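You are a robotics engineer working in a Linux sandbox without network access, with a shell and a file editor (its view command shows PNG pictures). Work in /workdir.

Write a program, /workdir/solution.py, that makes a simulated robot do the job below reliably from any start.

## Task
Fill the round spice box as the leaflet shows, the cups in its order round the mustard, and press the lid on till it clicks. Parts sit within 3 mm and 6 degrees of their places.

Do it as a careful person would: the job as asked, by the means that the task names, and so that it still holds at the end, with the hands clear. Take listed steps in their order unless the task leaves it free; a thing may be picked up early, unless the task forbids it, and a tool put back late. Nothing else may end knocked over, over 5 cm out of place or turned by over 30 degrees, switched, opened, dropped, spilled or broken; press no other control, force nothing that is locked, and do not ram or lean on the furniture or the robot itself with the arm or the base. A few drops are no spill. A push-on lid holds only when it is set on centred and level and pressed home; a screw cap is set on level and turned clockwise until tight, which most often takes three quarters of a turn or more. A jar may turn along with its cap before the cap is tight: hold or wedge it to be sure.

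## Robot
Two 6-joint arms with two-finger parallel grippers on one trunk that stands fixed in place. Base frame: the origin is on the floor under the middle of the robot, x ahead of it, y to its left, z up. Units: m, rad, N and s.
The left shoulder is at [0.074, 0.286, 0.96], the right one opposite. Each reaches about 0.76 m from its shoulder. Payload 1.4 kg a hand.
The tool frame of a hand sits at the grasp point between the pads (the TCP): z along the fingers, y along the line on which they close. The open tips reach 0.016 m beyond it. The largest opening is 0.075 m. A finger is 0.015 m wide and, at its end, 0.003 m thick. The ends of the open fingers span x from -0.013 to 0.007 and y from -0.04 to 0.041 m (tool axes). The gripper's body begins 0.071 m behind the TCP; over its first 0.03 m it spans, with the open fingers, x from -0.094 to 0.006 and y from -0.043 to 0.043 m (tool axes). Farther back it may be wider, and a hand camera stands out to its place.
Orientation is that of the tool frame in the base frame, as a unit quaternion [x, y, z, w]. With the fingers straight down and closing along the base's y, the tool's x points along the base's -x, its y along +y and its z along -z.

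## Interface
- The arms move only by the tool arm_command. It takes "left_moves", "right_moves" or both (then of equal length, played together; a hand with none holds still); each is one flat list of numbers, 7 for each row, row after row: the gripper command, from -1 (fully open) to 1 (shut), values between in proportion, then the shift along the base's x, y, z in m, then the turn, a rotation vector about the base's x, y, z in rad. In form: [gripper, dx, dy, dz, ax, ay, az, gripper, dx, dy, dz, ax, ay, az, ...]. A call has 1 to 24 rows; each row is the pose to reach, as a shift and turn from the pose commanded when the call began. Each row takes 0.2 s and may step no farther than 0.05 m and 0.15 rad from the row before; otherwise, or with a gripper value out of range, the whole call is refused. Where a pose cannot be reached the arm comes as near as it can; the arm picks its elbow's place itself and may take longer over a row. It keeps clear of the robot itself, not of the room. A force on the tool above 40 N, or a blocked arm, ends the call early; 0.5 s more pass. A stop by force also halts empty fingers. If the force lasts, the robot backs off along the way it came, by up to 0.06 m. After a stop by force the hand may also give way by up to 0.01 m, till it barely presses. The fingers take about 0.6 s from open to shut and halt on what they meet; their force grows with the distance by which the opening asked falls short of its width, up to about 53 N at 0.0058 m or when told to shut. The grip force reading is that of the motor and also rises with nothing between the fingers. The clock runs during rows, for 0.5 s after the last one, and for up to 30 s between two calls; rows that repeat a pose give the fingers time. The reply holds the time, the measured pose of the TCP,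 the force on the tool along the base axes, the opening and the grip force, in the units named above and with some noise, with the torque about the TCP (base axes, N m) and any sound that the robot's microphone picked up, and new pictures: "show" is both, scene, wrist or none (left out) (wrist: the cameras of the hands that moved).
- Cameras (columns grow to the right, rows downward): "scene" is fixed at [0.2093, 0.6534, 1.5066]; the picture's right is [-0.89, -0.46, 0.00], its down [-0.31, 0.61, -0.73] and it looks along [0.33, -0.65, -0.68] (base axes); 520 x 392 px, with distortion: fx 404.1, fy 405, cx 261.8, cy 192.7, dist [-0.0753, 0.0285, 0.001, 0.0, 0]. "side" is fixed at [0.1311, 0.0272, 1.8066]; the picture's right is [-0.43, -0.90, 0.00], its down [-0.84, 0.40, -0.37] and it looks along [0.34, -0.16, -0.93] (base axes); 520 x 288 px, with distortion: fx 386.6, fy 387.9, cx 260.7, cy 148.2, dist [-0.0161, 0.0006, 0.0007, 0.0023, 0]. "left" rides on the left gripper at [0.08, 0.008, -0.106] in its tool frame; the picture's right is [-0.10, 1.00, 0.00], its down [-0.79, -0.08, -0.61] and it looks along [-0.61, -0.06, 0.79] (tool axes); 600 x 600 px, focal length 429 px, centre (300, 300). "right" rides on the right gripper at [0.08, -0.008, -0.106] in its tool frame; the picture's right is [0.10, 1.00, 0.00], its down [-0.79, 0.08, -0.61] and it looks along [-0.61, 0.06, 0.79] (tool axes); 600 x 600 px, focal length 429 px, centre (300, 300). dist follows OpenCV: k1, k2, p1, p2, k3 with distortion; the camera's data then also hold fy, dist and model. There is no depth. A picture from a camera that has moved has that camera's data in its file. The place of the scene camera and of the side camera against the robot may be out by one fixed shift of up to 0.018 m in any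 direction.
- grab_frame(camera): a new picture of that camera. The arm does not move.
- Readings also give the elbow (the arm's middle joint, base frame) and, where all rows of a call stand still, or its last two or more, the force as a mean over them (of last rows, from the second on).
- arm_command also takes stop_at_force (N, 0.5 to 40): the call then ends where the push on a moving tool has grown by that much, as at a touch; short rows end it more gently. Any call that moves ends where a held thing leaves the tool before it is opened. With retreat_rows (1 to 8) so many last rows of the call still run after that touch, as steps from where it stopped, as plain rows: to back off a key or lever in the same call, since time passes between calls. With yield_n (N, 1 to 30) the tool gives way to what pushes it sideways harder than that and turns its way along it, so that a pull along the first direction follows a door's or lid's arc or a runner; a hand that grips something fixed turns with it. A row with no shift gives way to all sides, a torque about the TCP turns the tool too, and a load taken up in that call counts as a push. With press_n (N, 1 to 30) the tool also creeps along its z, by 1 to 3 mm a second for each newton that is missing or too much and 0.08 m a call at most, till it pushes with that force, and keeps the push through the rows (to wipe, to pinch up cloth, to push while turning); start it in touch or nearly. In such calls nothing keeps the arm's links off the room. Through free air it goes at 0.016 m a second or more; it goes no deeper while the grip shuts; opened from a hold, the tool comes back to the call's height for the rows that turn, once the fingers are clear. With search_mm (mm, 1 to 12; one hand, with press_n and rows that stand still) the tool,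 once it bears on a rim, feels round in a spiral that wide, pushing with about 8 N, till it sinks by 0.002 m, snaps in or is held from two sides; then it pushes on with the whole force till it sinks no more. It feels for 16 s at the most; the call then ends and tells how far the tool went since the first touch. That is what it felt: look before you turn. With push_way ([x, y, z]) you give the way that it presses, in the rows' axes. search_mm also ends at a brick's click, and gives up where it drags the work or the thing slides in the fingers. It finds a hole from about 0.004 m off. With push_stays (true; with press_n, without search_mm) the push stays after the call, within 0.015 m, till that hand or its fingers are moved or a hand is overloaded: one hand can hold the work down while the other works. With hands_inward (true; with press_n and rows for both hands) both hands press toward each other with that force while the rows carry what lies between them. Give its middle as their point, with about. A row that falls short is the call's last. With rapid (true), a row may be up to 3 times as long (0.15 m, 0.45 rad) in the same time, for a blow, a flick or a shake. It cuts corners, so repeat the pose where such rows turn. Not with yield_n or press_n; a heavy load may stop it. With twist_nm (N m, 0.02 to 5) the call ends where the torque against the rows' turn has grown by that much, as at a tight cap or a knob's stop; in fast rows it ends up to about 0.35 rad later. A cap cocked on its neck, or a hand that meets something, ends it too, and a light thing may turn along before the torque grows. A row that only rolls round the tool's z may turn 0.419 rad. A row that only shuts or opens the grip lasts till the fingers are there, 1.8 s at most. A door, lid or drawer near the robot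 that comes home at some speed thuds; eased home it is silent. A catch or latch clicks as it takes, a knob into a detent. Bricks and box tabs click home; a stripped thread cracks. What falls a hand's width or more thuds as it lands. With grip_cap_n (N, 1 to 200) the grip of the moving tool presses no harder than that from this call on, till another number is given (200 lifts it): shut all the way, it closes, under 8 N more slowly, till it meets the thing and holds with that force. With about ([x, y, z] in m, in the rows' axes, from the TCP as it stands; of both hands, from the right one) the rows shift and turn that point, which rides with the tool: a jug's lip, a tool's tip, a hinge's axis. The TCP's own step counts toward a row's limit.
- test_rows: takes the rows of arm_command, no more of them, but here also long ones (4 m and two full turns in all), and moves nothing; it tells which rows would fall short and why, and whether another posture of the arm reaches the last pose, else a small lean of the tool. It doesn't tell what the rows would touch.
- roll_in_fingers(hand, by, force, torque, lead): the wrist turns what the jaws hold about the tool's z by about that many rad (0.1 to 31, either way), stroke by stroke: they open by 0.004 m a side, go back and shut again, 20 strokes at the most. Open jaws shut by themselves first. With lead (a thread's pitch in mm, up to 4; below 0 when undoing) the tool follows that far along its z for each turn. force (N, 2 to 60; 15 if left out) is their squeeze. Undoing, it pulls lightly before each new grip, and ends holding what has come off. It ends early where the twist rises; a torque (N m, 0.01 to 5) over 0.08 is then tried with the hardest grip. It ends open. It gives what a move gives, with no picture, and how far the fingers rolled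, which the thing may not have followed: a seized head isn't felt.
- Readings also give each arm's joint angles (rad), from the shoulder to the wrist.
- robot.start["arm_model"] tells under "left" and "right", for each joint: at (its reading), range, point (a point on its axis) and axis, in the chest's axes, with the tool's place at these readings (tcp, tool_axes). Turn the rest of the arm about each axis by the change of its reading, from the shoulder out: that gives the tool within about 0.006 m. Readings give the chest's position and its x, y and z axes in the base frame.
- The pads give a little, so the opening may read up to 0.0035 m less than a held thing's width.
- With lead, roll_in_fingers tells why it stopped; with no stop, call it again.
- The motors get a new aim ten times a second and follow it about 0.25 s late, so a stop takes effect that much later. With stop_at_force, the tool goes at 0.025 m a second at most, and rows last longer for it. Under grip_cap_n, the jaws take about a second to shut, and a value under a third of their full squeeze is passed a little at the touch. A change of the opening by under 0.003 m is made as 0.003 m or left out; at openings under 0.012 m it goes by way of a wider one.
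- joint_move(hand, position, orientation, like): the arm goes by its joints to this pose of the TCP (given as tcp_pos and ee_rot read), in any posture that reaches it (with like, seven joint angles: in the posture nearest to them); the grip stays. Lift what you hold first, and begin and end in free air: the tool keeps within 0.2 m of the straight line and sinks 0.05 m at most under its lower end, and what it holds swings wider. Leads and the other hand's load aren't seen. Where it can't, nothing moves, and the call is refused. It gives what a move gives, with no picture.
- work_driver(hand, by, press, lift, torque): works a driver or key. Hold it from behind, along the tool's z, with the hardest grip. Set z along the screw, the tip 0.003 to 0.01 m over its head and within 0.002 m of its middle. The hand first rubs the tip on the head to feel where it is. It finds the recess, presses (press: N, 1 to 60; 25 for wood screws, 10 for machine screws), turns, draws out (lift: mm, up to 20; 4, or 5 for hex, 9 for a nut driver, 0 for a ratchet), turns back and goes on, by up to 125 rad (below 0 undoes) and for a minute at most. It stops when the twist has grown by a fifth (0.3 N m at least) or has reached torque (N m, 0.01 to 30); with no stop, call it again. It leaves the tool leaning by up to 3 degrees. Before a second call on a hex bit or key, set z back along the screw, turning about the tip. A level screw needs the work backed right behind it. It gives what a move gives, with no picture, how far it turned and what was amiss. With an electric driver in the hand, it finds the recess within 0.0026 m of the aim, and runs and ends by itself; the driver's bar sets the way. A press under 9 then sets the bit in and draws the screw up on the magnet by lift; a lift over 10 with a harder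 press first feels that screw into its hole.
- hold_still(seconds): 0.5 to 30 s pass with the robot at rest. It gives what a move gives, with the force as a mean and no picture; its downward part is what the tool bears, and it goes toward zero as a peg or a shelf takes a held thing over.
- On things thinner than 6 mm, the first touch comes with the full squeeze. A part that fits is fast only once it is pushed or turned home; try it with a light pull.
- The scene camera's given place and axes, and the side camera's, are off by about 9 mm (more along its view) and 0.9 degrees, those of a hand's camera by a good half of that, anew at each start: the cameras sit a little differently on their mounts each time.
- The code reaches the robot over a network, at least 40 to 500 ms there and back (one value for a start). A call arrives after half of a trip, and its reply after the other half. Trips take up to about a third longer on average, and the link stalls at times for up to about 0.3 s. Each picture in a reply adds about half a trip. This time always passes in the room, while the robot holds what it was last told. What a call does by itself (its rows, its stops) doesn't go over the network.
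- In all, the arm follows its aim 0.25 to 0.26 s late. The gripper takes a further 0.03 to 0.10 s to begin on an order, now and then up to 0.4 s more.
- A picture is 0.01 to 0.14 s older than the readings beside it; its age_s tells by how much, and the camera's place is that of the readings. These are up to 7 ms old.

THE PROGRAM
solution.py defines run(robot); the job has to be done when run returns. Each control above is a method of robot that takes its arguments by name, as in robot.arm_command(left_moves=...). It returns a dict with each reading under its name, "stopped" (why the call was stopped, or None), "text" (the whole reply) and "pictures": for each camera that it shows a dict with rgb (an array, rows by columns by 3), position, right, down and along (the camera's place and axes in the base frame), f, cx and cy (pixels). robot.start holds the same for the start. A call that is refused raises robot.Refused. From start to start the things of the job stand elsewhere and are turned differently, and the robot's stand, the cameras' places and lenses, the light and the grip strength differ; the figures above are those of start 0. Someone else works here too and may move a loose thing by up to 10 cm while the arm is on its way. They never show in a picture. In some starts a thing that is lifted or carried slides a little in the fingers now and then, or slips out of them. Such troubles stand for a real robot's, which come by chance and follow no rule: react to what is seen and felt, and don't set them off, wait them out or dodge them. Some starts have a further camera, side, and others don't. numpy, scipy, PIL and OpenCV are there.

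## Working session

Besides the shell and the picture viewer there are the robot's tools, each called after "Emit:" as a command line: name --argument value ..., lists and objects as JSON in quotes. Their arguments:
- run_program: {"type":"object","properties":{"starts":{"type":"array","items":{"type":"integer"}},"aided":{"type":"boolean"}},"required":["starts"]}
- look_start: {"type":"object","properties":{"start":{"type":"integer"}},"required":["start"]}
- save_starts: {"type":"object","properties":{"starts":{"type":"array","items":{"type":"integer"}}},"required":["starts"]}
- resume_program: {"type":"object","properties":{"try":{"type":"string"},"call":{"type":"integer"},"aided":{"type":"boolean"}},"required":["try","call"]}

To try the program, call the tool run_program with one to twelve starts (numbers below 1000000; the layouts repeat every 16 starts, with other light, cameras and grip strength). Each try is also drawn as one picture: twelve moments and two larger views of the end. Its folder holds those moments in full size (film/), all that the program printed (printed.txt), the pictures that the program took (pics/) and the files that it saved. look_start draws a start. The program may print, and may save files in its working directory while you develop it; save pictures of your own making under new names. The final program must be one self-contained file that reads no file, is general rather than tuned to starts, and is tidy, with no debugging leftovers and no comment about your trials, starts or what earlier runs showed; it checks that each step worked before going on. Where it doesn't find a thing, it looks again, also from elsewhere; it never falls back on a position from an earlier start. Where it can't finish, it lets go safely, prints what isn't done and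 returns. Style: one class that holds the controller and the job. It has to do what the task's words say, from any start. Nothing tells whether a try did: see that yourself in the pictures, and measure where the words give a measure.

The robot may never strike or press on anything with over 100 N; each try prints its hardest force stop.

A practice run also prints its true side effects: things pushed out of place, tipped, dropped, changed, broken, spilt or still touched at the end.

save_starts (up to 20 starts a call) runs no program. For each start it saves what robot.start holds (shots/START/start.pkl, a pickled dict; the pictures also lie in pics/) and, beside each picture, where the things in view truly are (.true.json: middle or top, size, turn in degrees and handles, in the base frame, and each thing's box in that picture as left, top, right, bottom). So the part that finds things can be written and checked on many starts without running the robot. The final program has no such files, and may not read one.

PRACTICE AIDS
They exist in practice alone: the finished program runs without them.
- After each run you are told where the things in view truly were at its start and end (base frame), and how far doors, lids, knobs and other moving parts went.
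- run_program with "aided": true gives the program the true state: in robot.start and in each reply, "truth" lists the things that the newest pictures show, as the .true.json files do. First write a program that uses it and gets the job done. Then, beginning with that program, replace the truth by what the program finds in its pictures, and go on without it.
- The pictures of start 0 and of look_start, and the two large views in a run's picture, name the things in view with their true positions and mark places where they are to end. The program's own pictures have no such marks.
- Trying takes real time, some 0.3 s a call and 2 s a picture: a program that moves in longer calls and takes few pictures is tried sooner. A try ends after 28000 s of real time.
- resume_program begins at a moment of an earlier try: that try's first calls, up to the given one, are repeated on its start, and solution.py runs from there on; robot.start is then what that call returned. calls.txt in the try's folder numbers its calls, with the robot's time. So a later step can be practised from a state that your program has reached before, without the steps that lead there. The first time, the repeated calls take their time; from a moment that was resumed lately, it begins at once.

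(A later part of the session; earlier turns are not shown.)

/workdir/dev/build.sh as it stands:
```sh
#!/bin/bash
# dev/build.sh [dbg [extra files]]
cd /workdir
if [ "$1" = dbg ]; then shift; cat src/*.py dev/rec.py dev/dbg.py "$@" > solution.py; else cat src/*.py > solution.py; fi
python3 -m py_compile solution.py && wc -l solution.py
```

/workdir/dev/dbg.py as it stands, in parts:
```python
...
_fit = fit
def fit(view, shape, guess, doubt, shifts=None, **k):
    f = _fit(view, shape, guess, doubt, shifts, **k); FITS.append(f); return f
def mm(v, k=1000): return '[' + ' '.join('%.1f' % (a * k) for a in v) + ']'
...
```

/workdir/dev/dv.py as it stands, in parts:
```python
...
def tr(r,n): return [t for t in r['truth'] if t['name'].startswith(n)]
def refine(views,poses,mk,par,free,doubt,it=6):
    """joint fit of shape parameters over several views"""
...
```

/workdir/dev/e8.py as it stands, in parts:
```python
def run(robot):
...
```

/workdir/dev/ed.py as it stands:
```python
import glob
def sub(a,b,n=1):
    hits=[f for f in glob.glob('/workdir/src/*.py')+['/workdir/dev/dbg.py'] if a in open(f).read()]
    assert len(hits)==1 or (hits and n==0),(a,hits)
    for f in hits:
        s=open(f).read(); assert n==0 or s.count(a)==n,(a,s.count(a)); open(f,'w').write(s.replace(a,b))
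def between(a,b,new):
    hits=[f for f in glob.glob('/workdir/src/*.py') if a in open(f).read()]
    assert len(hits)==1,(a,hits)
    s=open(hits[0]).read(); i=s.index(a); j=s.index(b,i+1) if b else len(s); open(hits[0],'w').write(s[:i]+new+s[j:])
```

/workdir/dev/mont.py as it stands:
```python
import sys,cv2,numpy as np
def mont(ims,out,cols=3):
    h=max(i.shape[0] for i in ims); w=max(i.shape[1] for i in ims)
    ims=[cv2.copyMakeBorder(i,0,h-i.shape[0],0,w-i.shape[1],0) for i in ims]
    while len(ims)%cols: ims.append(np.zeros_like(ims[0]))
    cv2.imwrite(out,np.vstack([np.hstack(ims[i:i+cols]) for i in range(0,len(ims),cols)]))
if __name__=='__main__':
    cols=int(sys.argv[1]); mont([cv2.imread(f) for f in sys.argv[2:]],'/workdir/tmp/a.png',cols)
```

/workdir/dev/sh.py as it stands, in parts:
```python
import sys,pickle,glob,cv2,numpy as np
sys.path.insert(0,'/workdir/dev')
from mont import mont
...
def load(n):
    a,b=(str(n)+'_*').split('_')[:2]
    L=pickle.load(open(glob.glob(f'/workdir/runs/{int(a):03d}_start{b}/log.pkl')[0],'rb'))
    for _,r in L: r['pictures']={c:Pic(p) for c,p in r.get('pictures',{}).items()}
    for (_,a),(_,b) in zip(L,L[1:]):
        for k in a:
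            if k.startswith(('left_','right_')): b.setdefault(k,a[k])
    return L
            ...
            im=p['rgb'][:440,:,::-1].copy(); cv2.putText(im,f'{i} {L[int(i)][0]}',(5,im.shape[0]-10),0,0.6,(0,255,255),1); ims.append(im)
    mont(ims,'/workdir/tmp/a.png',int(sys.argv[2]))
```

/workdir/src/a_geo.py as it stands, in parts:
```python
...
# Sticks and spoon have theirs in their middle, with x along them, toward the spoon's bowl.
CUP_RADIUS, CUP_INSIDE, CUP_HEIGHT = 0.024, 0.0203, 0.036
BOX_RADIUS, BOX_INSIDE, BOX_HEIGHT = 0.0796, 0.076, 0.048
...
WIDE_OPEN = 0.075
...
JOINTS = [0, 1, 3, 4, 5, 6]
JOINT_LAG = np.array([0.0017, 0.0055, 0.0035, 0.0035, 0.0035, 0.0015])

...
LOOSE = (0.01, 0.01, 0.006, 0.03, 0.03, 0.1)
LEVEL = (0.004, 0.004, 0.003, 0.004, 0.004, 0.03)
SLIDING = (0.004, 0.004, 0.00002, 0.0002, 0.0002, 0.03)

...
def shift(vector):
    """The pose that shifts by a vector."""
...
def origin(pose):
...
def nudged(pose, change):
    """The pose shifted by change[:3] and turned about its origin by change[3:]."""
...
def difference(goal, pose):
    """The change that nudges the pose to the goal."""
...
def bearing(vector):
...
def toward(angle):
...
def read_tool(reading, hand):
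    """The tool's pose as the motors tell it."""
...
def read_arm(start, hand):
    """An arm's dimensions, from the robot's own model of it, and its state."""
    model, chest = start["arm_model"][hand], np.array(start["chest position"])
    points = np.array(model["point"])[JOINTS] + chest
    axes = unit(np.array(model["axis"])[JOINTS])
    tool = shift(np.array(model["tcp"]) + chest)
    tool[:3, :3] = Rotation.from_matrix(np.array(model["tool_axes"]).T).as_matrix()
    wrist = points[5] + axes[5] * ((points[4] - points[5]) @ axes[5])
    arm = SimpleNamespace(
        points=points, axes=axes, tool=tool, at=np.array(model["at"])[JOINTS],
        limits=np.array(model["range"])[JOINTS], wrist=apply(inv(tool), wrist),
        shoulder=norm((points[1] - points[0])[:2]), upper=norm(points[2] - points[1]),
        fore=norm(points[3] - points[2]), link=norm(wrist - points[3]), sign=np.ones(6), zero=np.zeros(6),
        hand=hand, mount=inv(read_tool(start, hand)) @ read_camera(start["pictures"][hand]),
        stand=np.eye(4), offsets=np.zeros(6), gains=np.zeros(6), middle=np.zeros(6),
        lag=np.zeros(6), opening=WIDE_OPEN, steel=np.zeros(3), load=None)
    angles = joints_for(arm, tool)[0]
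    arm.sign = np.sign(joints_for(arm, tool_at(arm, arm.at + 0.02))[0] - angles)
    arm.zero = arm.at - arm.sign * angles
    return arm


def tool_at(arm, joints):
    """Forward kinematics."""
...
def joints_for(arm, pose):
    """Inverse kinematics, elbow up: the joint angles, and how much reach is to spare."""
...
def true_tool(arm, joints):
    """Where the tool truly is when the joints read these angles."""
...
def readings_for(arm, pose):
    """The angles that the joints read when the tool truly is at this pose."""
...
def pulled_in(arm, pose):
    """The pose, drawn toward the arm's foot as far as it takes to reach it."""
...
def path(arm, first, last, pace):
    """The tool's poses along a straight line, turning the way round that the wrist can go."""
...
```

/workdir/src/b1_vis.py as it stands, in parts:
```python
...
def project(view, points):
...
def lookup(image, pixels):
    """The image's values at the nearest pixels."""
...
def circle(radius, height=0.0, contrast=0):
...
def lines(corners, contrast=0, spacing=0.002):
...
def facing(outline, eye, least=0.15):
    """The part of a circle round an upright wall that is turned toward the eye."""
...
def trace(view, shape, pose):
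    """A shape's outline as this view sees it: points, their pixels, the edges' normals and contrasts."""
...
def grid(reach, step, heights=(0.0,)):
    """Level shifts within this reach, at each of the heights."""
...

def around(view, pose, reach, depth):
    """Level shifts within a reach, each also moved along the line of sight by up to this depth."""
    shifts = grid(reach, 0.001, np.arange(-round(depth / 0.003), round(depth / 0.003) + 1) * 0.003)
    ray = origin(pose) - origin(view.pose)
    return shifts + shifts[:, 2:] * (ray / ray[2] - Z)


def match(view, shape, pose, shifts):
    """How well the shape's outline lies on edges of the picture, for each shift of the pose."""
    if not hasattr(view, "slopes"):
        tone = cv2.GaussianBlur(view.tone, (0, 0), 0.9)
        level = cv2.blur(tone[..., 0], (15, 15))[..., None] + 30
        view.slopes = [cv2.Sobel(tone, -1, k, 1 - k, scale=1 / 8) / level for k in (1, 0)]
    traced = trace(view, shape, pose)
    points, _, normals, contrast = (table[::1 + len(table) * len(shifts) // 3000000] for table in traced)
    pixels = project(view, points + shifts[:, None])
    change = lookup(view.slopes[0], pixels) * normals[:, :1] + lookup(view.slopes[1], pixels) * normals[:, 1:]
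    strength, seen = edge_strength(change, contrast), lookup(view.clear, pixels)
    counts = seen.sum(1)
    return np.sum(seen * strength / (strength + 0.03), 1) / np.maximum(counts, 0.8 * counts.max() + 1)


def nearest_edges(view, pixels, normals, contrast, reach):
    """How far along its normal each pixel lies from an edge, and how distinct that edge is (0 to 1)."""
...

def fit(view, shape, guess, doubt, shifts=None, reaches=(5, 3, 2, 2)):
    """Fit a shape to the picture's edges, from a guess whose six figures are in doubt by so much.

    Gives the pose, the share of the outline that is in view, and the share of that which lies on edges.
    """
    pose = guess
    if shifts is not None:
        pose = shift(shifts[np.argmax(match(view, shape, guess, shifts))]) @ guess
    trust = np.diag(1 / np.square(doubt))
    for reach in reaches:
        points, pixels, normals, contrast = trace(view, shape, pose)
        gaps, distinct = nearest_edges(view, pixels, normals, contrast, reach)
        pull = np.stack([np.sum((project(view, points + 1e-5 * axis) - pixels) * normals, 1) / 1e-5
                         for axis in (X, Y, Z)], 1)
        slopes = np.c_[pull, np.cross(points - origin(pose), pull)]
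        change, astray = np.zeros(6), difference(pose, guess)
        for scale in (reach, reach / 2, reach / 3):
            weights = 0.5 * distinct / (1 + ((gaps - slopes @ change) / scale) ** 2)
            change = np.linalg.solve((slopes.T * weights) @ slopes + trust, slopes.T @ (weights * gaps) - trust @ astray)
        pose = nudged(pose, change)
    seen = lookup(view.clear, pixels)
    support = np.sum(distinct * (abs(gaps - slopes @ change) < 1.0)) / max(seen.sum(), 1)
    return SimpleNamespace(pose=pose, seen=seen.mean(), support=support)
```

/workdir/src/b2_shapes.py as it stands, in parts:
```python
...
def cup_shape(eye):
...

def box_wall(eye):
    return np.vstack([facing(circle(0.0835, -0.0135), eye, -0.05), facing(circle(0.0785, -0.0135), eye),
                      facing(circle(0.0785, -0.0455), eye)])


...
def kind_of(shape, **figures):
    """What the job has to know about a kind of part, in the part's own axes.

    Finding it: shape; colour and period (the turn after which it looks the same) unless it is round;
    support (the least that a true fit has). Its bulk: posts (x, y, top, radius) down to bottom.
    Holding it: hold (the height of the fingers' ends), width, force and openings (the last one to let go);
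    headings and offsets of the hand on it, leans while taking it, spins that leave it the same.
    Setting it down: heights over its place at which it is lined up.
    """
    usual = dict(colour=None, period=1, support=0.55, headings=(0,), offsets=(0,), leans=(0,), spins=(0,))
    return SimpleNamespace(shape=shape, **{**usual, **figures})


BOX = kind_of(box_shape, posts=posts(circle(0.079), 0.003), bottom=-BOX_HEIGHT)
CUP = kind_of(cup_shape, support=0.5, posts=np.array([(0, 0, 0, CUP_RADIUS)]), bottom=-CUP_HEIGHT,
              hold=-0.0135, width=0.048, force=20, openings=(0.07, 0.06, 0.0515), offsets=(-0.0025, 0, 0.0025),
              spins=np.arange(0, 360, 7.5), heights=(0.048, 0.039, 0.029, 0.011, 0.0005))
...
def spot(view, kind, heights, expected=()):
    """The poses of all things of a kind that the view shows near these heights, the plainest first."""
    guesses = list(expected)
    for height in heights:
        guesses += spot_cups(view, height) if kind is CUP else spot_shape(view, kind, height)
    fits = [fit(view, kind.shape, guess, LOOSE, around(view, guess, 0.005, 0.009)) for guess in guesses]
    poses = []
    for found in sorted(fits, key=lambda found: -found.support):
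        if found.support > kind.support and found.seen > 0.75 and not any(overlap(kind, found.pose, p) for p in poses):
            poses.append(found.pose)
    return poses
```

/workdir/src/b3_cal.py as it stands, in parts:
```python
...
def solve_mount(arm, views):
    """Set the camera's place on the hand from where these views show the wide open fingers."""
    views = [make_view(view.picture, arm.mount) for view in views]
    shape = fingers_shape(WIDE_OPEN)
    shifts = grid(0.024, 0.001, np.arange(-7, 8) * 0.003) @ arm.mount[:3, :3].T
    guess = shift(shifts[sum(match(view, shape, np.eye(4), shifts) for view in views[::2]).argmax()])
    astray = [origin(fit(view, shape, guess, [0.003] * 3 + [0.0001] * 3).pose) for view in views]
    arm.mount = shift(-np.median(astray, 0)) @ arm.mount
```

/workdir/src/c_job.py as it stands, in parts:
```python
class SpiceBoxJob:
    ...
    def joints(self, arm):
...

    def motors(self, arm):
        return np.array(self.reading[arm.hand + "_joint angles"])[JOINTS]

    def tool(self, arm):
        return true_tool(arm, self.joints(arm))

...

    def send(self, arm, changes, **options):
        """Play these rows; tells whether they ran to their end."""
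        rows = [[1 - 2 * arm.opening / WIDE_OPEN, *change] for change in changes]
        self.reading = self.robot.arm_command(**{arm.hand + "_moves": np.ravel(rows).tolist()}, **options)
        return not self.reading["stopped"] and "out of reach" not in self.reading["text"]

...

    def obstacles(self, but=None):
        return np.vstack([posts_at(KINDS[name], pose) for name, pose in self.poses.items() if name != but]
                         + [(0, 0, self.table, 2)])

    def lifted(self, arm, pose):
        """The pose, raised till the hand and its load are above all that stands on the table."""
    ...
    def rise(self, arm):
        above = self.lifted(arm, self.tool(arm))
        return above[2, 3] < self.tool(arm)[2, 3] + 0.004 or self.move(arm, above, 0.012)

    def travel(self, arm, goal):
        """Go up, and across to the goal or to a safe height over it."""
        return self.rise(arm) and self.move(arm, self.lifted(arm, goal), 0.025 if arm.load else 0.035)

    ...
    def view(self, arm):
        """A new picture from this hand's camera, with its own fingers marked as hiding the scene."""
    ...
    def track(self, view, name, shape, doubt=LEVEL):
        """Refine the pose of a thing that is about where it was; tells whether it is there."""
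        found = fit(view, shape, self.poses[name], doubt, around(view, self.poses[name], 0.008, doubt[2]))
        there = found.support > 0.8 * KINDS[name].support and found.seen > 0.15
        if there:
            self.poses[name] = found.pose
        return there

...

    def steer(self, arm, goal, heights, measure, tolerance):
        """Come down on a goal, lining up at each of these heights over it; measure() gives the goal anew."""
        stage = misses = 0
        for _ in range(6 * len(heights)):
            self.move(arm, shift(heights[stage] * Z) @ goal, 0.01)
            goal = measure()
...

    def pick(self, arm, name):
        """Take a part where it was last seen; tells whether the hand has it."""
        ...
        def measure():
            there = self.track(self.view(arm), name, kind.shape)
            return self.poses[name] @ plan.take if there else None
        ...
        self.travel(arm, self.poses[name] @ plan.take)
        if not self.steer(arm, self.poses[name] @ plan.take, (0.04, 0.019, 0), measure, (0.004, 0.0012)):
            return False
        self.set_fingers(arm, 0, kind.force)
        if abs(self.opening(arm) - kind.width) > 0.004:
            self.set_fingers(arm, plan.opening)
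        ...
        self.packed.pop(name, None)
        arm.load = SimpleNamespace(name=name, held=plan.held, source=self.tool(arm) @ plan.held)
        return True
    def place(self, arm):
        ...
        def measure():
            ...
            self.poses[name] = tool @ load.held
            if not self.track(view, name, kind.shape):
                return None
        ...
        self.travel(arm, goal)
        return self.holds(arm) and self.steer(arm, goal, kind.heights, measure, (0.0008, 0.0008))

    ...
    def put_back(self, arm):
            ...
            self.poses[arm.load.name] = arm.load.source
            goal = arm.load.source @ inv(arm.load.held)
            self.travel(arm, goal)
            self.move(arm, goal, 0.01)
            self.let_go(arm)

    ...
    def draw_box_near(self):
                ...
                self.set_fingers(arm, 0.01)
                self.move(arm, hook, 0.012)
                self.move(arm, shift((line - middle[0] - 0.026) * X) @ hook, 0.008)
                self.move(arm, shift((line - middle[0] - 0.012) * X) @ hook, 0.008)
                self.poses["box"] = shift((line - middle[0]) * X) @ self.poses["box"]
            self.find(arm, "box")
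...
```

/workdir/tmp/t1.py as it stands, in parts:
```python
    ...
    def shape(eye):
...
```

```bash
cd /workdir && cat > tmp/e.py <<'E'
import sys; sys.path.insert(0,'dev')
from ed import *
between('def around(','def match(','''def around(view, pose, reach, depth):
    """Level shifts within a reach, each also moved along the line of sight by up to this depth."""
    shifts = grid(reach, 0.001, np.arange(-round(depth / 0.002), round(depth / 0.002) + 1) * 0.002)
    ray = origin(pose) - origin(view.pose)
    return shifts + shifts[:, 2:] * (ray / ray[2] - Z)


''')
between('def fit(',None,'''def refine(view, shape, pose, guess, doubt):
    """Draw a shape from a pose onto the nearest edges, bound to a guess whose six figures are in doubt by so much.

    Gives the pose, the share of the outline that is in view, and the share of that which lies on edges.
    """
    trust = np.diag(1 / np.square(doubt))
    for reach in (4, 3, 2, 2):
        points, pixels, normals, contrast = trace(view, shape, pose)
        gaps, distinct = nearest_edges(view, pixels, normals, contrast, reach)
        pull = np.stack([np.sum((project(view, points + 1e-5 * axis) - pixels) * normals, 1) / 1e-5
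                         for axis in (X, Y, Z)], 1)
        slopes = np.c_[pull, np.cross(points - origin(pose), pull)]
        change, astray = np.zeros(6), difference(pose, guess)
        for scale in (reach, reach / 2, reach / 3):
            weights = 0.5 * distinct / (1 + ((gaps - slopes @ change) / scale) ** 2)
            change = np.linalg.solve((slopes.T * weights) @ slopes + trust, slopes.T @ (weights * gaps) - trust @ astray)
        pose = nudged(pose, change)
    seen = lookup(view.clear, pixels)
    support = np.sum(distinct * (abs(gaps - slopes @ change) < 1.0)) / max(seen.sum(), 1)
    return SimpleNamespace(pose=pose, seen=seen.mean(), support=support)


def fit(view, shape, guess, doubt, reach, depth):
    """The best fit of a shape within a reach and a depth of the guess."""
    shifts = around(view, guess, reach, depth)
    shifts = shifts[np.argsort(-match(view, shape, guess, shifts))]
    starts = shifts[np.sort(np.unique(shifts[:, 2].round(4), return_index=True)[1])[:4]]
    fits = [refine(view, shape, shift(start) @ guess, guess, doubt) for start in (np.zeros(3), *starts)]
    return max(fits, key=lambda found: found.support - 0.03 * norm(origin(found.pose - guess) / doubt[:3]))
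''')
sub('fit(view, kind.shape, guess, LOOSE, around(view, guess, 0.005, 0.009))','fit(view, kind.shape, guess, LOOSE, 0.005, 0.008)')
sub('fit(view, shape, guess, [0.003] * 3 + [0.0001] * 3)','refine(view, shape, guess, guess, [0.003] * 3 + [0.0001] * 3)')
sub('fit(view, shape, self.poses[name], doubt, around(view, self.poses[name], 0.008, doubt[2]))','fit(view, shape, self.poses[name], doubt, 0.008, 2 * doubt[2])')
sub('''def box_wall(eye):''','''def whole_cup_shape(eye):
    sides = bearing(eye) + np.array([1, -1]) * np.arccos(min(CUP_BODY / norm(eye[:2]), 1))
    return np.vstack([cup_shape(eye), facing(circle(CUP_BODY, -0.033), eye, 0.35),
                      *(lines([side - 0.005 * Z, side - 0.033 * Z]) for side in CUP_BODY * toward(sides))])


def box_wall(eye):''')
sub('CUP_RADIUS, CUP_INSIDE, CUP_HEIGHT = 0.024, 0.0203, 0.036','CUP_RADIUS, CUP_INSIDE, CUP_BODY, CUP_HEIGHT = 0.024, 0.0203, 0.0228, 0.036')
sub('usual = dict(colour=None,','usual = dict(whole=shape, colour=None,')
sub('CUP = kind_of(cup_shape, support=0.5,','CUP = kind_of(cup_shape, whole=whole_cup_shape, support=0.5,')
sub('there = self.track(self.view(arm), name, kind.shape)','there = self.track(self.view(arm), name, kind.whole)')
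sub('if not self.track(view, name, kind.shape):','if not self.track(view, name, kind.whole, HELD):')
sub('SLIDING = (','HELD = (0.002, 0.002, 0.002, 0.02, 0.02, 0.02)\nSLIDING = (')
sub('lag=np.zeros(6), opening=WIDE_OPEN','command=read_tool(start, hand), sag=np.zeros(6), opening=WIDE_OPEN')
sub('JOINT_LAG = np.array([0.0017, 0.0055, 0.0035, 0.0035, 0.0035, 0.0015])','JOINT_LAG = np.array([0.0022, 0.005, 0.002, 0.0025, 0.003, 0.002])')
between('    def motors(','    def tool(','')
between('    def send(','    def obstacles(','''    def send(self, arm, poses, **options):
        """Command these poses, a row for each; tells whether the rows ran to their end."""
        rows = [[1 - 2 * arm.opening / WIDE_OPEN, *difference(pose, arm.command)] for pose in poses]
        self.reading = self.robot.arm_command(**{arm.hand + "_moves": np.ravel(rows).tolist()}, **options)
        arrived = not self.reading["stopped"] and "out of reach" not in self.reading["text"]
        arm.command = poses[-1] if arrived and "press_n" not in options else read_tool(self.reading, arm.hand)
        return arrived

    def move(self, arm, *goals, pace=0.035):
        """Go straight from pose to pose, leading each joint by as much as weight and friction hold it back."""
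        last, poses = self.joints(arm), []
        lag = np.clip(joints_for(arm, arm.command)[0] - arm.sag - last, -JOINT_LAG, JOINT_LAG)
        last = joints_for(arm, arm.command)[0] - arm.sag - lag
        for goal in goals:
            for pose in path(arm, true_tool(arm, last), pulled_in(arm, goal), pace):
                aim = readings_for(arm, pose)
                lag, last = np.clip(lag + 3 * (aim - last), -JOINT_LAG, JOINT_LAG), aim
                poses.append(tool_at(arm, aim + lag + arm.sag))
        poses += poses[-1:]
        arrived = all(self.send(arm, poses[first:first + 24]) for first in range(0, len(poses), 24))
        if arrived:
            arm.sag = np.clip(arm.sag + np.clip(0.4 * (last - self.joints(arm)), -0.003, 0.003), -0.03, 0.03)
        return arrived

    def set_fingers(self, arm, opening, force=20):
        arm.opening = opening
        self.send(arm, [arm.command] * 4, grip_cap_n=force)

''')
sub('self.move(arm, above, 0.012)','self.move(arm, above, pace=0.012)')
sub('self.move(arm, self.lifted(arm, goal), 0.025 if','self.move(arm, self.lifted(arm, goal), pace=0.025 if')
sub('''                self.move(arm, hook, 0.012)
                self.move(arm, shift((line - middle[0] - 0.026) * X) @ hook, 0.008)
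                self.move(arm, shift((line - middle[0] - 0.012) * X) @ hook, 0.008)
''','''                self.move(arm, hook, *(shift((line - middle[0] - slack) * X) @ hook for slack in (0.026, 0.012)), pace=0.008)
''')
between('    def steer(','    def pick(','''    def steer(self, arm, goal, heights, measure, tolerances):
        """Come down on a goal, lining up at each of these heights over it; measure() gives the goal anew.

        The hand always arrives from above, so that friction holds it back in the same way each time.
        """
        stage = misses = 0
        for _ in range(6 * len(heights)):
            hop = [shift((heights[stage] + 0.007) * Z) @ goal] if misses or not stage else []
            self.move(arm, *hop, shift(heights[stage] * Z) @ goal, pace=0.006)
            seen = measure()
            if seen is None:
                return False
            goal = shift(np.clip(0.5 * origin(goal - seen), -0.0007, 0.0007)) @ seen
            error = origin(seen - self.tool(arm)) + heights[stage] * Z
            slack = 0.0002 * misses
            if norm(error[:2]) < tolerances[stage] + slack and abs(error[2]) < 2 * (tolerances[stage] + slack):
                stage, misses = stage + 1, 0
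            elif misses == 4:
                stage, misses = 0, 0
            else:
                misses += 1
            if stage == len(heights):
                return True
        return False

''')
sub('measure, (0.004, 0.0012)):','measure, (0.004, 0.002, 0.0012)):')
sub('kind.heights, measure, (0.0008, 0.0008))','kind.heights, measure, [0.0012] * len(kind.heights[1:]) + [0.0008])')
sub('''        self.set_fingers(arm, 0, kind.force)
''','''        taken = self.tool(arm)
        held = inv(taken) @ self.poses[name] @ plan.take @ plan.held
        held[1, 3] = plan.held[1, 3]
        self.set_fingers(arm, 0, kind.force)
''')
sub('held=plan.held, source=self.tool(arm) @ plan.held)','held=held, source=self.poses[name], taken=taken)')
sub('''            goal = arm.load.source @ inv(arm.load.held)
            self.travel(arm, goal)
            self.move(arm, goal, 0.01)
''','''            self.travel(arm, arm.load.taken)
            self.move(arm, arm.load.taken, pace=0.008)
''')
sub('''def fit(view, shape, guess, doubt, shifts=None, **k):
    f = _fit(view, shape, guess, doubt, shifts, **k)''','''def fit(*a, **k):
    f = _fit(*a, **k)''')
E
python3 tmp/e.py && dev/build.sh dbg
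```

```text
1152 solution.py
```

Emit:
run_program --starts '[2]' --aided true

```text
start 2: the program ran to its end; ended at 538 s after 322 calls; force stops 0; side effects: none; picture: runs/017_start2/film.png
truly, at the start (base frame, m): round spice box middle [0.55, 0.004, 0.764], turned -74.0 degrees; mustard cup middle [0.495, -0.28, 0.762], turned -90.0 degrees; turmeric cup middle [0.41, -0.18, 0.762], turned -90.0 degrees; chilli powder cup middle [0.495, -0.18, 0.762], turned -90.0 degrees; urad dal cup middle [0.58, -0.18, 0.762], turned -90.0 degrees; cumin cup middle [0.41, -0.38, 0.762], turned -90.0 degrees; fennel cup middle [0.495, -0.38, 0.762], turned -90.0 degrees; chana dal cup middle [0.41, -0.28, 0.762], turned -90.0 degrees; inner plate middle [0.436, 0.258, 0.755], turned -93.0 degrees; cinnamon stick middle [0.565, -0.255, 0.751], turned -90.0 degrees; cinnamon stick middle [0.565, -0.345, 0.751], turned -90.0 degrees; little spice spoon middle [0.625, -0.355, 0.754], turned -90.0 degrees; spice box lid middle [0.595, 0.383, 0.773], turned -93.0 degrees; blue tray middle [0.519, 0.322, 0.747], turned -93.0 degrees; dishcloth middle [0.556, -0.597, 0.759], its own corners [[0.514, -0.574, 0.741], [0.511, -0.653, 0.747], [0.653, -0.644, 0.742], [0.7, -0.522, 0.741]], 27% lying open; navy tray middle [0.52, -0.28, 0.747], turned -90.0 degrees
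truly, at the end (base frame, m): round spice box middle [0.411, 0.009, 0.764], turned -75.0 degrees; mustard cup middle [0.412, 0.01, 0.762], turned -57.0 degrees; turmeric cup middle [0.41, -0.18, 0.762], turned -90.0 degrees; chilli powder cup middle [0.495, -0.18, 0.762], turned -90.0 degrees; urad dal cup middle [0.592, -0.175, 0.762], turned -90.0 degrees; cumin cup middle [0.41, -0.38, 0.762], turned -90.0 degrees; fennel cup middle [0.495, -0.38, 0.762], turned -90.0 degrees; chana dal cup middle [0.397, -0.307, 0.762], turned -91.0 degrees; inner plate middle [0.436, 0.258, 0.755], turned -93.0 degrees; cinnamon stick middle [0.565, -0.255, 0.751], turned -90.0 degrees; cinnamon stick middle [0.565, -0.345, 0.751], turned -90.0 degrees; little spice spoon middle [0.625, -0.355, 0.754], turned -90.0 degrees; spice box lid middle [0.595, 0.383, 0.773], turned -93.0 degrees; blue tray middle [0.519, 0.322, 0.747], turned -93.0 degrees; navy tray middle [0.52, -0.28, 0.747], turned -90.0 degrees; dishcloth middle [0.556, -0.597, 0.759], its own corners [[0.514, -0.574, 0.741], [0.511, -0.653, 0.747], [0.653, -0.644, 0.742], [0.7, -0.522, 0.741]], 27% lying open
Stopped: the urad dal will not go into its place. Not done: urad dal, chilli, turmeric, chana dal, fennel, cumin, plate, spoon, first stick, second stick, lid
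```

```bash
cd /workdir && sed -n '13,70p' runs/017*/dbg.txt | cut -c1-200
```

```text
46 fingers 0.01 0.0103 0.1
51 notice box 1 True 0.71 0.33 0.24
54 fingers 0.01 0.0095 0.0
58 notice box 1 True 0.61 0.54 0.33
58 PACK ('mustard', 'urad dal', 'chilli', 'turmeric', 'chana dal', 'fennel', 'cumin')
60 notice mustard 3 True 
60 PICK mustard try 1 [497.1 -281.9 778.7] t 119.3
63   at [0.9 0.5 41.7][0.2 -0.3 0.4]  musta 0.95/1.00 [-1.3 -0.8 -0.2][-0.2 0.1 0.0]  Fz 0
65   at [0.7 0.5 19.8][0.3 -0.1 0.2]  musta 0.95/1.00 [-0.4 -0.3 0.3][-0.2 0.1 0.0]  Fz 1
67   at [0.7 -0.0 0.9][0.1 -0.3 -0.0]  musta 0.96/1.00 [-0.6 1.2 -0.1][-0.2 0.1 0.0]  Fz 0
68 fingers 0 0.0467 16.0
72   at [0.3 -1.3 49.7][-0.5 -0.1 0.7]  musta 0.81/0.76 [0.9 0.2 3.4][0.1 -0.3 0.0] box 0.81/0.58 [-0.3 1.8 -0.5][0.3 -0.3 -0.3] est-true [-0.8 -1.2 0.7] yaw -0.0 tilt 1 Fz -0
74   at [-0.4 0.2 48.2][-0.3 0.2 0.1]  musta 0.84/0.76 [-0.0 -0.0 0.0][-0.0 0.0 0.0] box 0.87/0.59 [1.1 -1.8 -0.3][0.2 -0.2 -0.2] est-true [-0.4 -0.7 1.2] yaw 0.0 tilt 1 Fz -0
76   at [0.4 1.1 40.6][0.1 0.2 0.0]  musta 0.83/0.76 [-0.0 -0.0 0.0][-0.0 0.0 0.0] box 0.87/0.58 [-0.5 1.1 0.5][0.2 -0.1 -0.1] est-true [-0.6 -0.8 0.6] yaw -0.0 tilt 0 Fz -0
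78   at [1.3 -0.6 29.6][-0.1 -0.0 0.6]  musta 0.81/0.76 [-0.0 0.0 0.0][-0.0 0.0 0.0] box 0.85/0.58 [-1.0 1.1 0.3][0.0 -0.2 -0.2] est-true [-0.7 -0.5 0.6] yaw 0.0 tilt 0 Fz 0
80   at [1.0 0.3 29.9][-0.2 0.2 -0.1]  musta 0.81/0.76 [-0.0 0.0 0.0][0.0 -0.0 -0.0] box 0.87/0.58 [-0.8 -0.9 -1.6][-0.1 0.0 0.0] est-true [-1.0 -0.6 0.9] yaw -0.0 tilt 0 Fz -1
82   at [1.0 1.3 13.6][0.2 -0.2 0.2]  musta 0.82/0.76 [0.0 -0.0 -0.0][0.0 0.0 0.0] box 0.87/0.54 [-0.0 -0.1 0.5][-0.0 -0.0 -0.0] est-true [-1.0 -0.6 1.6] yaw -0.0 tilt 1 Fz 1
84   at [0.5 0.9 11.5][-0.3 0.1 -0.2]  musta 0.88/0.76 [0.0 0.0 -0.1][-0.0 0.0 0.0] box 0.85/0.54 [0.4 -1.0 -0.6][-0.0 -0.0 -0.0] est-true [-0.5 -0.0 0.5] yaw 0.0 tilt 0 Fz -0
86   at [0.0 0.3 0.8][-0.1 0.1 -0.0]  musta 0.79/0.76 [0.1 0.1 0.1][-0.0 0.1 0.0] box 0.83/0.45 [0.5 -0.3 0.4][0.1 -0.0 -0.0] est-true [-1.0 -0.5 0.8] yaw -0.0 tilt 0 Fz -0
87 fingers 0.0515 0.0517 0.0
90 notice box 1 True 0.65 0.64 0.31 0.24
90 notice mustard 1 True 
90   packed mustard True [-0.7 -0.1 0.0][-0.0 0.0 -0.3] est-true [-0.7 -0.4 0.0] yaw -0.0 tilt 0
92 notice urad dal 1 True 
92 PICK urad dal try 1 [583.9 -181.8 779.8] t 166.6
95   at [-0.6 1.4 39.1][0.1 0.0 -0.2]  urad  0.82/1.00 [-0.7 -1.6 -0.5][-0.1 0.0 -0.0]  Fz 0
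97   at [1.7 0.0 19.5][0.0 0.0 -0.1]  urad  0.82/1.00 [-0.5 0.0 -0.2][-0.0 0.0 0.0]  Fz 1
99   at [0.9 -0.0 0.7][-0.0 0.2 0.0]  urad  0.83/1.00 [-1.2 1.2 -0.3][0.0 0.0 0.0]  Fz -1
100 fingers 0 0.046 16.3
104   at [4.3 0.5 50.9][0.3 1.8 0.3]  urad  0.58/0.78 [4.3 -0.4 2.6][0.5 1.3 -0.0] box 0.77/0.62 [-0.8 -1.2 -1.1][0.1 -0.5 -0.2] est-true [0.8 0.0 -2.1] yaw 0.0 tilt 1 Fz -0
106   at [0.3 -0.8 47.3][-0.4 0.5 0.2]  urad  0.55/0.78 [0.1 -0.1 -0.0][-0.1 0.2 0.0] box 0.78/0.62 [0.1 -0.4 0.4][0.1 -0.2 -0.1] est-true [0.9 0.8 -1.7] yaw 0.0 tilt 2 Fz 0
108   at [0.1 0.1 37.8][-0.3 -0.0 -0.4]  urad  0.52/0.78 [-0.2 0.1 0.1][-0.2 -0.1 -0.0] box 0.78/0.58 [0.8 -0.6 0.2][0.1 0.1 0.1] est-true [0.7 0.7 -2.0] yaw 0.0 tilt 2 Fz -1
110   at [-0.0 0.5 30.1][-0.1 0.5 0.1]  urad  0.50/0.77 [-0.4 -0.0 0.3][-0.1 0.2 0.0] box 0.79/0.57 [-0.2 -0.5 0.1][0.0 -0.1 -0.1] est-true [0.6 0.2 -1.8] yaw 0.0 tilt 2 Fz -0
112   at [-1.7 0.2 15.6][-0.0 -1.8 -0.3]  urad  0.56/0.74 [-2.5 -0.1 3.0][-0.2 -1.8 -0.0] box 0.77/0.60 [-0.4 -0.1 -0.6][-0.0 0.0 0.1] est-true [-2.1 0.8 0.9] yaw 0.0 tilt 2 Fz -1
114   at [-1.5 0.9 13.2][0.1 -0.1 0.2]  urad  0.55/0.74 [-0.1 0.0 0.1][0.1 -0.0 -0.0] box 0.78/0.60 [0.2 -0.2 0.2][-0.0 -0.1 0.0] est-true [-1.9 0.5 1.3] yaw 0.0 tilt 0 Fz 0
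116   at [-0.3 -1.0 10.2][0.1 -0.0 -0.1]  urad  0.57/0.74 [0.0 0.0 -0.0][0.1 -0.1 -0.0] box 0.79/0.62 [-0.3 0.7 0.5][0.1 -0.1 0.1] est-true [-1.7 0.5 1.2] yaw 0.0 tilt 0 Fz 1
118 LOST  urad  0.37/0.73 [0.1 0.0 -0.1][-0.1 0.1 0.0]
118 STEER FAILED
122 fingers 0.0515 0.051 0.1
126 notice box 1 True 0.65 0.65 0.21
126 notice mustard 1 True 
126   packed mustard True [-0.7 -0.1 -0.0][0.0 0.0 0.0] est-true [-0.7 -0.3 0.0] yaw -0.0 tilt 0
128 notice urad dal 1 True 
128 PICK urad dal try 2 [585.9 -180.5 779.7] t 227.2
131   at [1.9 0.8 43.6][0.3 -0.5 0.2]  urad  0.82/1.00 [-1.0 0.4 -0.4][-0.1 0.1 0.0]  Fz 0
133   at [1.5 0.7 19.4][0.2 -0.0 0.1]  urad  0.80/1.00 [-0.7 -0.1 -0.4][-0.1 0.1 0.0]  Fz 0
135   at [1.0 0.7 0.7][0.1 0.1 0.1]  urad  0.82/1.00 [-0.4 -0.4 0.2][-0.1 -0.0 -0.0]  Fz 0
136 fingers 0 0.046 15.9
140   at [6.3 -0.2 50.0][0.3 1.2 0.1]  urad  0.60/0.77 [4.6 -0.4 2.5][0.7 1.1 0.0] box 0.80/0.62 [-1.6 -0.6 -0.4][0.2 -0.5 -0.2] est-true [0.9 0.6 -2.0] yaw 0.0 tilt 1 Fz -0
142   at [0.5 0.2 48.2][-0.3 0.2 -0.4]  urad  0.56/0.78 [-0.1 -0.1 0.1][-0.2 0.2 0.0] box 0.78/0.62 [0.8 -1.7 -0.8][0.1 0.1 0.0] est-true [1.1 1.0 -1.6] yaw 0.0 tilt 2 Fz 0
144   at [0.3 0.5 39.7][0.1 -0.1 0.2]  urad  0.55/0.78 [0.1 0.1 -0.2][0.1 -0.0 -0.0] box 0.81/0.59 [-0.4 0.4 0.1][0.0 -0.0 -0.0] est-true [0.9 0.3 -2.1] yaw 0.0 tilt 2 Fz -1
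146   at [-0.5 0.6 29.8][-0.3 0.7 0.0]  urad  0.49/0.77 [-0.6 -0.0 0.4][-0.3 0.3 0.0] box 0.79/0.57 [-0.1 -0.5 0.4][-0.1 -0.2 -0.1] est-true [0.1 0.5 -2.2] yaw 0.0 tilt 2 Fz 0
148   at [-1.5 -0.6 14.0][-0.1 -2.2 -0.3]  urad  0.54/0.73 [-2.2 0.0 2.7][0.1 -2.1 -0.0] box 0.76/0.61 [0.3 0.4 1.1][0.1 -0.1 0.0] est-true [-1.9 1.2 1.2] yaw 0.0 tilt 2 Fz -2
150   at [-0.8 0.8 14.0][-0.2 -0.2 0.2]  urad  0.60/0.74 [0.1 -0.0 -0.1][-0.2 -0.1 -0.0] box 0.79/0.60 [-0.5 -0.6 -1.1][-0.0 0.1 0.1] est-true [-1.1 0.6 1.1] yaw 0.0 tilt 0 Fz -0
152   at [-0.3 0.3 10.1][-0.1 -0.4 0.1]  urad  0.59/0.74 [0.4 0.0 -0.3][-0.0 -0.2 -0.0] box 0.78/0.61 [-0.0 -0.1 0.8][0.0 0.0 0.1] est-true [-0.7 1.0 0.3] yaw 0.0 tilt 0 Fz 0
154   at [0.9 0.2 2.0][0.2 -0.2 -0.0]  urad  0.47/0.75 [0.3 -0.0 -0.2][0.0 0.1 0.0] box 0.84/0.56 [-0.1 0.1 -0.7][-0.0 0.0 0.1] est-true [-0.5 0.8 0.1] yaw 0.0 tilt 0 Fz 0
156   at [1.6 0.5 0.9][0.2 0.2 0.0]  urad  0.42/0.75 [0.3 -0.1 -0.1][0.2 0.1 0.0] box 0.82/0.56 [-0.9 1.2 0.1][0.0 0.0 0.0] est-true [0.2 0.1 0.0] yaw 0.0 tilt 0 Fz 0
158 LOST  urad  0.39/0.75 [-0.4 0.1 0.2][-0.2 -0.2 -0.0]
```

```bash
cd /workdir && cat > dev/crop.py <<'E'
"""python3 dev/crop.py RUN COLS ZOOM x0 y0 x1 y1 idx[n]... : cropped pictures with fitted outlines -> tmp/a.png"""
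import sys; sys.path.insert(0,'/workdir/dev')
from sh import *
L=load(sys.argv[1]); k=float(sys.argv[3]); ims=[]; x0,y0,x1,y1=map(int,sys.argv[4:8])
for i in sys.argv[8:]:
    r=L[int(i.rstrip('n'))][1]
    for c,p in r['pictures'].items():
        im=cv2.resize((255*(p['rgb'][y0:y1,x0:x1,::-1]/255)**.8).astype(np.uint8),None,fx=k,fy=k,interpolation=cv2.INTER_CUBIC)
        for m in ([] if i.endswith('n') else r.get('marks',[])):
            for u in m: cv2.circle(im,tuple(int(a) for a in ((u-(x0,y0)+0.5)*k-0.5)*16),12,(0,0,255),-1,cv2.LINE_AA,4)
        cv2.putText(im,i,(5,im.shape[0]-10),0,0.6,(0,255,255),1); ims.append(im)
mont(ims,'/workdir/tmp/a.png',int(sys.argv[2]))
E
python3 dev/crop.py 17 3 2.2 200 140 400 360 99 104 112 104n 118n 72
```

```text
(no output)
```

View /workdir/tmp/a.png

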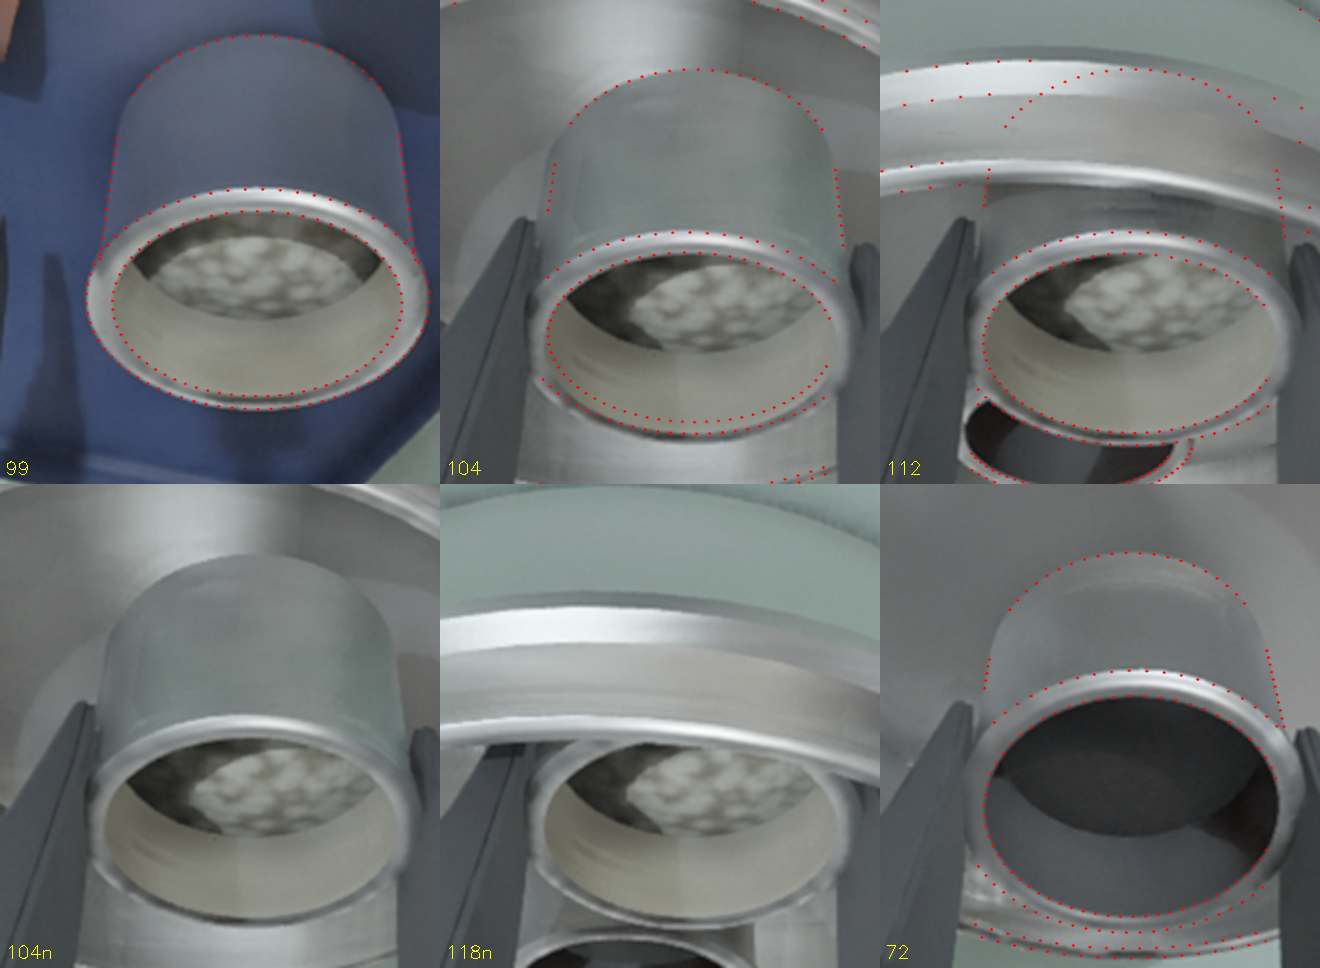

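```bash
cd /workdir && cat > tmp/t2.py <<'E'
import sys; sys.path.insert(0,'dev')
from dv import *
L=load(17)
for n,I in (('must',range(66,72)),('urad',range(98,104))):
  for i in I:
    r=L[i][1]; t=tr(r,n); print(i,r['call'][0][:5],np.array(r['right_tcp_pos'])*1000,r['right_opening'],r['right_gripper_force'],t and (t[0]['centre'],t[0]['tilt']), np.array(r['call'][1].get('right_moves',[0]*7)).reshape(-1,7)[:2,1:4].ravel()*1000)
E
python3 tmp/t2.py
```

```text
66 arm_c [ 491.8 -280.6  784.3] 0.0705 0.0 ([0.495, -0.28, 0.762], 0) [-0.23  0.44 -4.81 -0.3   0.86 -9.62]
67 grab_ [ 491.8 -280.6  784.3] 0.0705 0.0 ([0.495, -0.28, 0.762], 0) [0 0 0]
68 arm_c [ 491.2 -280.8  781.7] 0.0467 16.0 ([0.495, -0.281, 0.762], 0) [0. 0. 0. 0. 0. 0.]
69 arm_c [ 490.1 -280.8  839.7] 0.0467 15.2 ([0.494, -0.281, 0.821], 0) [ 0.92  0.05 13.25  0.78  0.04 23.54]
70 arm_c [408.7   5.6 839.9] 0.0467 16.5 ([0.411, 0.01, 0.819], 1) [ -6.52  24.87  -0.8  -13.13  48.9   -0.71]
71 arm_c [408.8   6.4 833.1] 0.0467 16.0 ([0.412, 0.009, 0.811], 1) [ 2.15  0.21  3.4   1.67 -0.2  -2.78]
98 arm_c [ 575.5 -181.6  784.5] 0.0717 0.0 ([0.58, -0.18, 0.762], 0) [ -0.53   0.75  -7.35  -0.54   1.61 -12.88]
99 grab_ [ 575.5 -181.6  784.5] 0.0717 0.0 ([0.58, -0.18, 0.762], 0) [0 0 0]
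100 arm_c [ 574.6 -181.9  780.7] 0.046 16.3 ([0.581, -0.18, 0.763], 0) [0. 0. 0. 0. 0. 0.]
101 arm_c [ 571.6 -181.   838.2] 0.046 15.7 ([0.578, -0.18, 0.821], 1) [-0.09  0.02 11.75 -0.19 -0.01 22.28]
102 arm_c [360.2  19.3 843.3] 0.046 16.2 ([0.365, 0.019, 0.824], 1) [-16.34  18.62   4.17 -33.99  35.39   4.1 ]
103 arm_c [359.4  19.9 833.6] 0.046 15.6 ([0.365, 0.02, 0.815], 1) [-0.23  0.26 -3.46 -0.64 -0.19 -9.14]
```

```bash
cd /workdir && cat > tmp/e.py <<'E'
import sys; sys.path.insert(0,'dev')
from ed import *
sub('''        last, poses = self.joints(arm), []
        lag = np.clip(joints_for(arm, arm.command)[0] - arm.sag - last, -JOINT_LAG, JOINT_LAG)
''','''        lag, poses = self.lag(arm), []
''')
sub('''    def send(self, arm, poses''','''    def lag(self, arm):
        """How far friction holds each joint behind its command."""
        return np.clip(joints_for(arm, arm.command)[0] - arm.sag - self.joints(arm), -JOINT_LAG, JOINT_LAG)

    def send(self, arm, poses''')
sub('''        arm.opening = opening
        self.send(arm, [arm.command] * 4, grip_cap_n=force)''','''        """Open or shut the fingers, with the joints eased so that the hand stays where it is."""
        arm.opening = opening
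        self.send(arm, [tool_at(arm, joints_for(arm, arm.command)[0] - self.lag(arm))] * 4, grip_cap_n=force)''')
sub('''    return np.vstack([cup_shape(eye), facing(circle(CUP_BODY''','''    rim = cup_shape(eye)
    rim[rim[:, :3] @ eye < 0, 6] = 0
    return np.vstack([rim, facing(circle(CUP_BODY''')
sub('''            if not self.track(view, name, kind.whole, HELD):
''','''            hidden = kind is CUP and self.poses[name][2, 3] < self.poses["box"][2, 3] + CUP_HEIGHT - 0.002
            if not hidden and not self.track(view, name, kind.whole, HELD):
''')
E
python3 tmp/e.py && cat > dev/res.py <<'E'
"""python3 dev/res.py RUN K 'code' : build a debug solution that resumes with the K-th saved state of RUN"""
import sys,subprocess; sys.path.insert(0,'/workdir/dev')
from sh import *
L=load(sys.argv[1]); I=[i for i,(_,r) in enumerate(L) if 'state' in r]; i=int(sys.argv[2]); print(I); assert i in I
open('/workdir/tmp/resume.py','w').write('STATE=%r\ndef RESUME(self):\n%s\n'%(L[i][1]['state'],'\n'.join('    '+l for l in sys.argv[3].split('\n'))))
subprocess.run(['/workdir/dev/build.sh','dbg','tmp/resume.py'])
E
dev/build.sh dbg
```

```text
1159 solution.py
```

Emit:
run_program --starts '[2]' --aided true

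```text
start 2: the program ran to its end; ended at 1437 s after 849 calls; force stops 0; side effects: none; picture: runs/018_start2/film.png
truly, at the start (base frame, m): round spice box middle [0.55, 0.004, 0.764], turned -74.0 degrees; mustard cup middle [0.495, -0.28, 0.762], turned -90.0 degrees; turmeric cup middle [0.41, -0.18, 0.762], turned -90.0 degrees; chilli powder cup middle [0.495, -0.18, 0.762], turned -90.0 degrees; urad dal cup middle [0.58, -0.18, 0.762], turned -90.0 degrees; cumin cup middle [0.41, -0.38, 0.762], turned -90.0 degrees; fennel cup middle [0.495, -0.38, 0.762], turned -90.0 degrees; chana dal cup middle [0.41, -0.28, 0.762], turned -90.0 degrees; inner plate middle [0.436, 0.258, 0.755], turned -93.0 degrees; cinnamon stick middle [0.565, -0.255, 0.751], turned -90.0 degrees; cinnamon stick middle [0.565, -0.345, 0.751], turned -90.0 degrees; little spice spoon middle [0.625, -0.355, 0.754], turned -90.0 degrees; spice box lid middle [0.595, 0.383, 0.773], turned -93.0 degrees; blue tray middle [0.519, 0.322, 0.747], turned -93.0 degrees; dishcloth middle [0.556, -0.597, 0.759], its own corners [[0.514, -0.574, 0.741], [0.511, -0.653, 0.747], [0.653, -0.644, 0.742], [0.7, -0.522, 0.741]], 27% lying open; navy tray middle [0.52, -0.28, 0.747], turned -90.0 degrees
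truly, at the end (base frame, m): round spice box middle [0.41, 0.015, 0.764], turned -76.0 degrees; mustard cup middle [0.411, 0.015, 0.762], turned -57.0 degrees; turmeric cup middle [0.443, 0.055, 0.762], turned -76.0 degrees; chilli powder cup middle [0.392, 0.063, 0.762], turned -9.0 degrees; urad dal cup middle [0.361, 0.025, 0.762], turned -125.0 degrees; cumin cup middle [0.377, -0.023, 0.762], turned -23.0 degrees; fennel cup middle [0.427, -0.031, 0.762], turned 12.0 degrees; chana dal cup middle [0.461, 0.007, 0.762], turned 63.0 degrees; inner plate middle [0.439, 0.255, 0.755], turned -95.0 degrees; cinnamon stick middle [0.565, -0.255, 0.751], turned -90.0 degrees; cinnamon stick middle [0.565, -0.345, 0.751], turned -90.0 degrees; little spice spoon middle [0.625, -0.355, 0.754], turned -90.0 degrees; spice box lid middle [0.595, 0.383, 0.773], turned -93.0 degrees; blue tray middle [0.519, 0.322, 0.747], turned -93.0 degrees; navy tray middle [0.52, -0.28, 0.747], turned -90.0 degrees; dishcloth middle [0.556, -0.597, 0.759], its own corners [[0.514, -0.574, 0.741], [0.511, -0.653, 0.747], [0.653, -0.644, 0.742], [0.7, -0.522, 0.741]], 27% lying open
Stopped: the plate will not go into its place. Not done: plate, spoon, first stick, second stick, lid
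```

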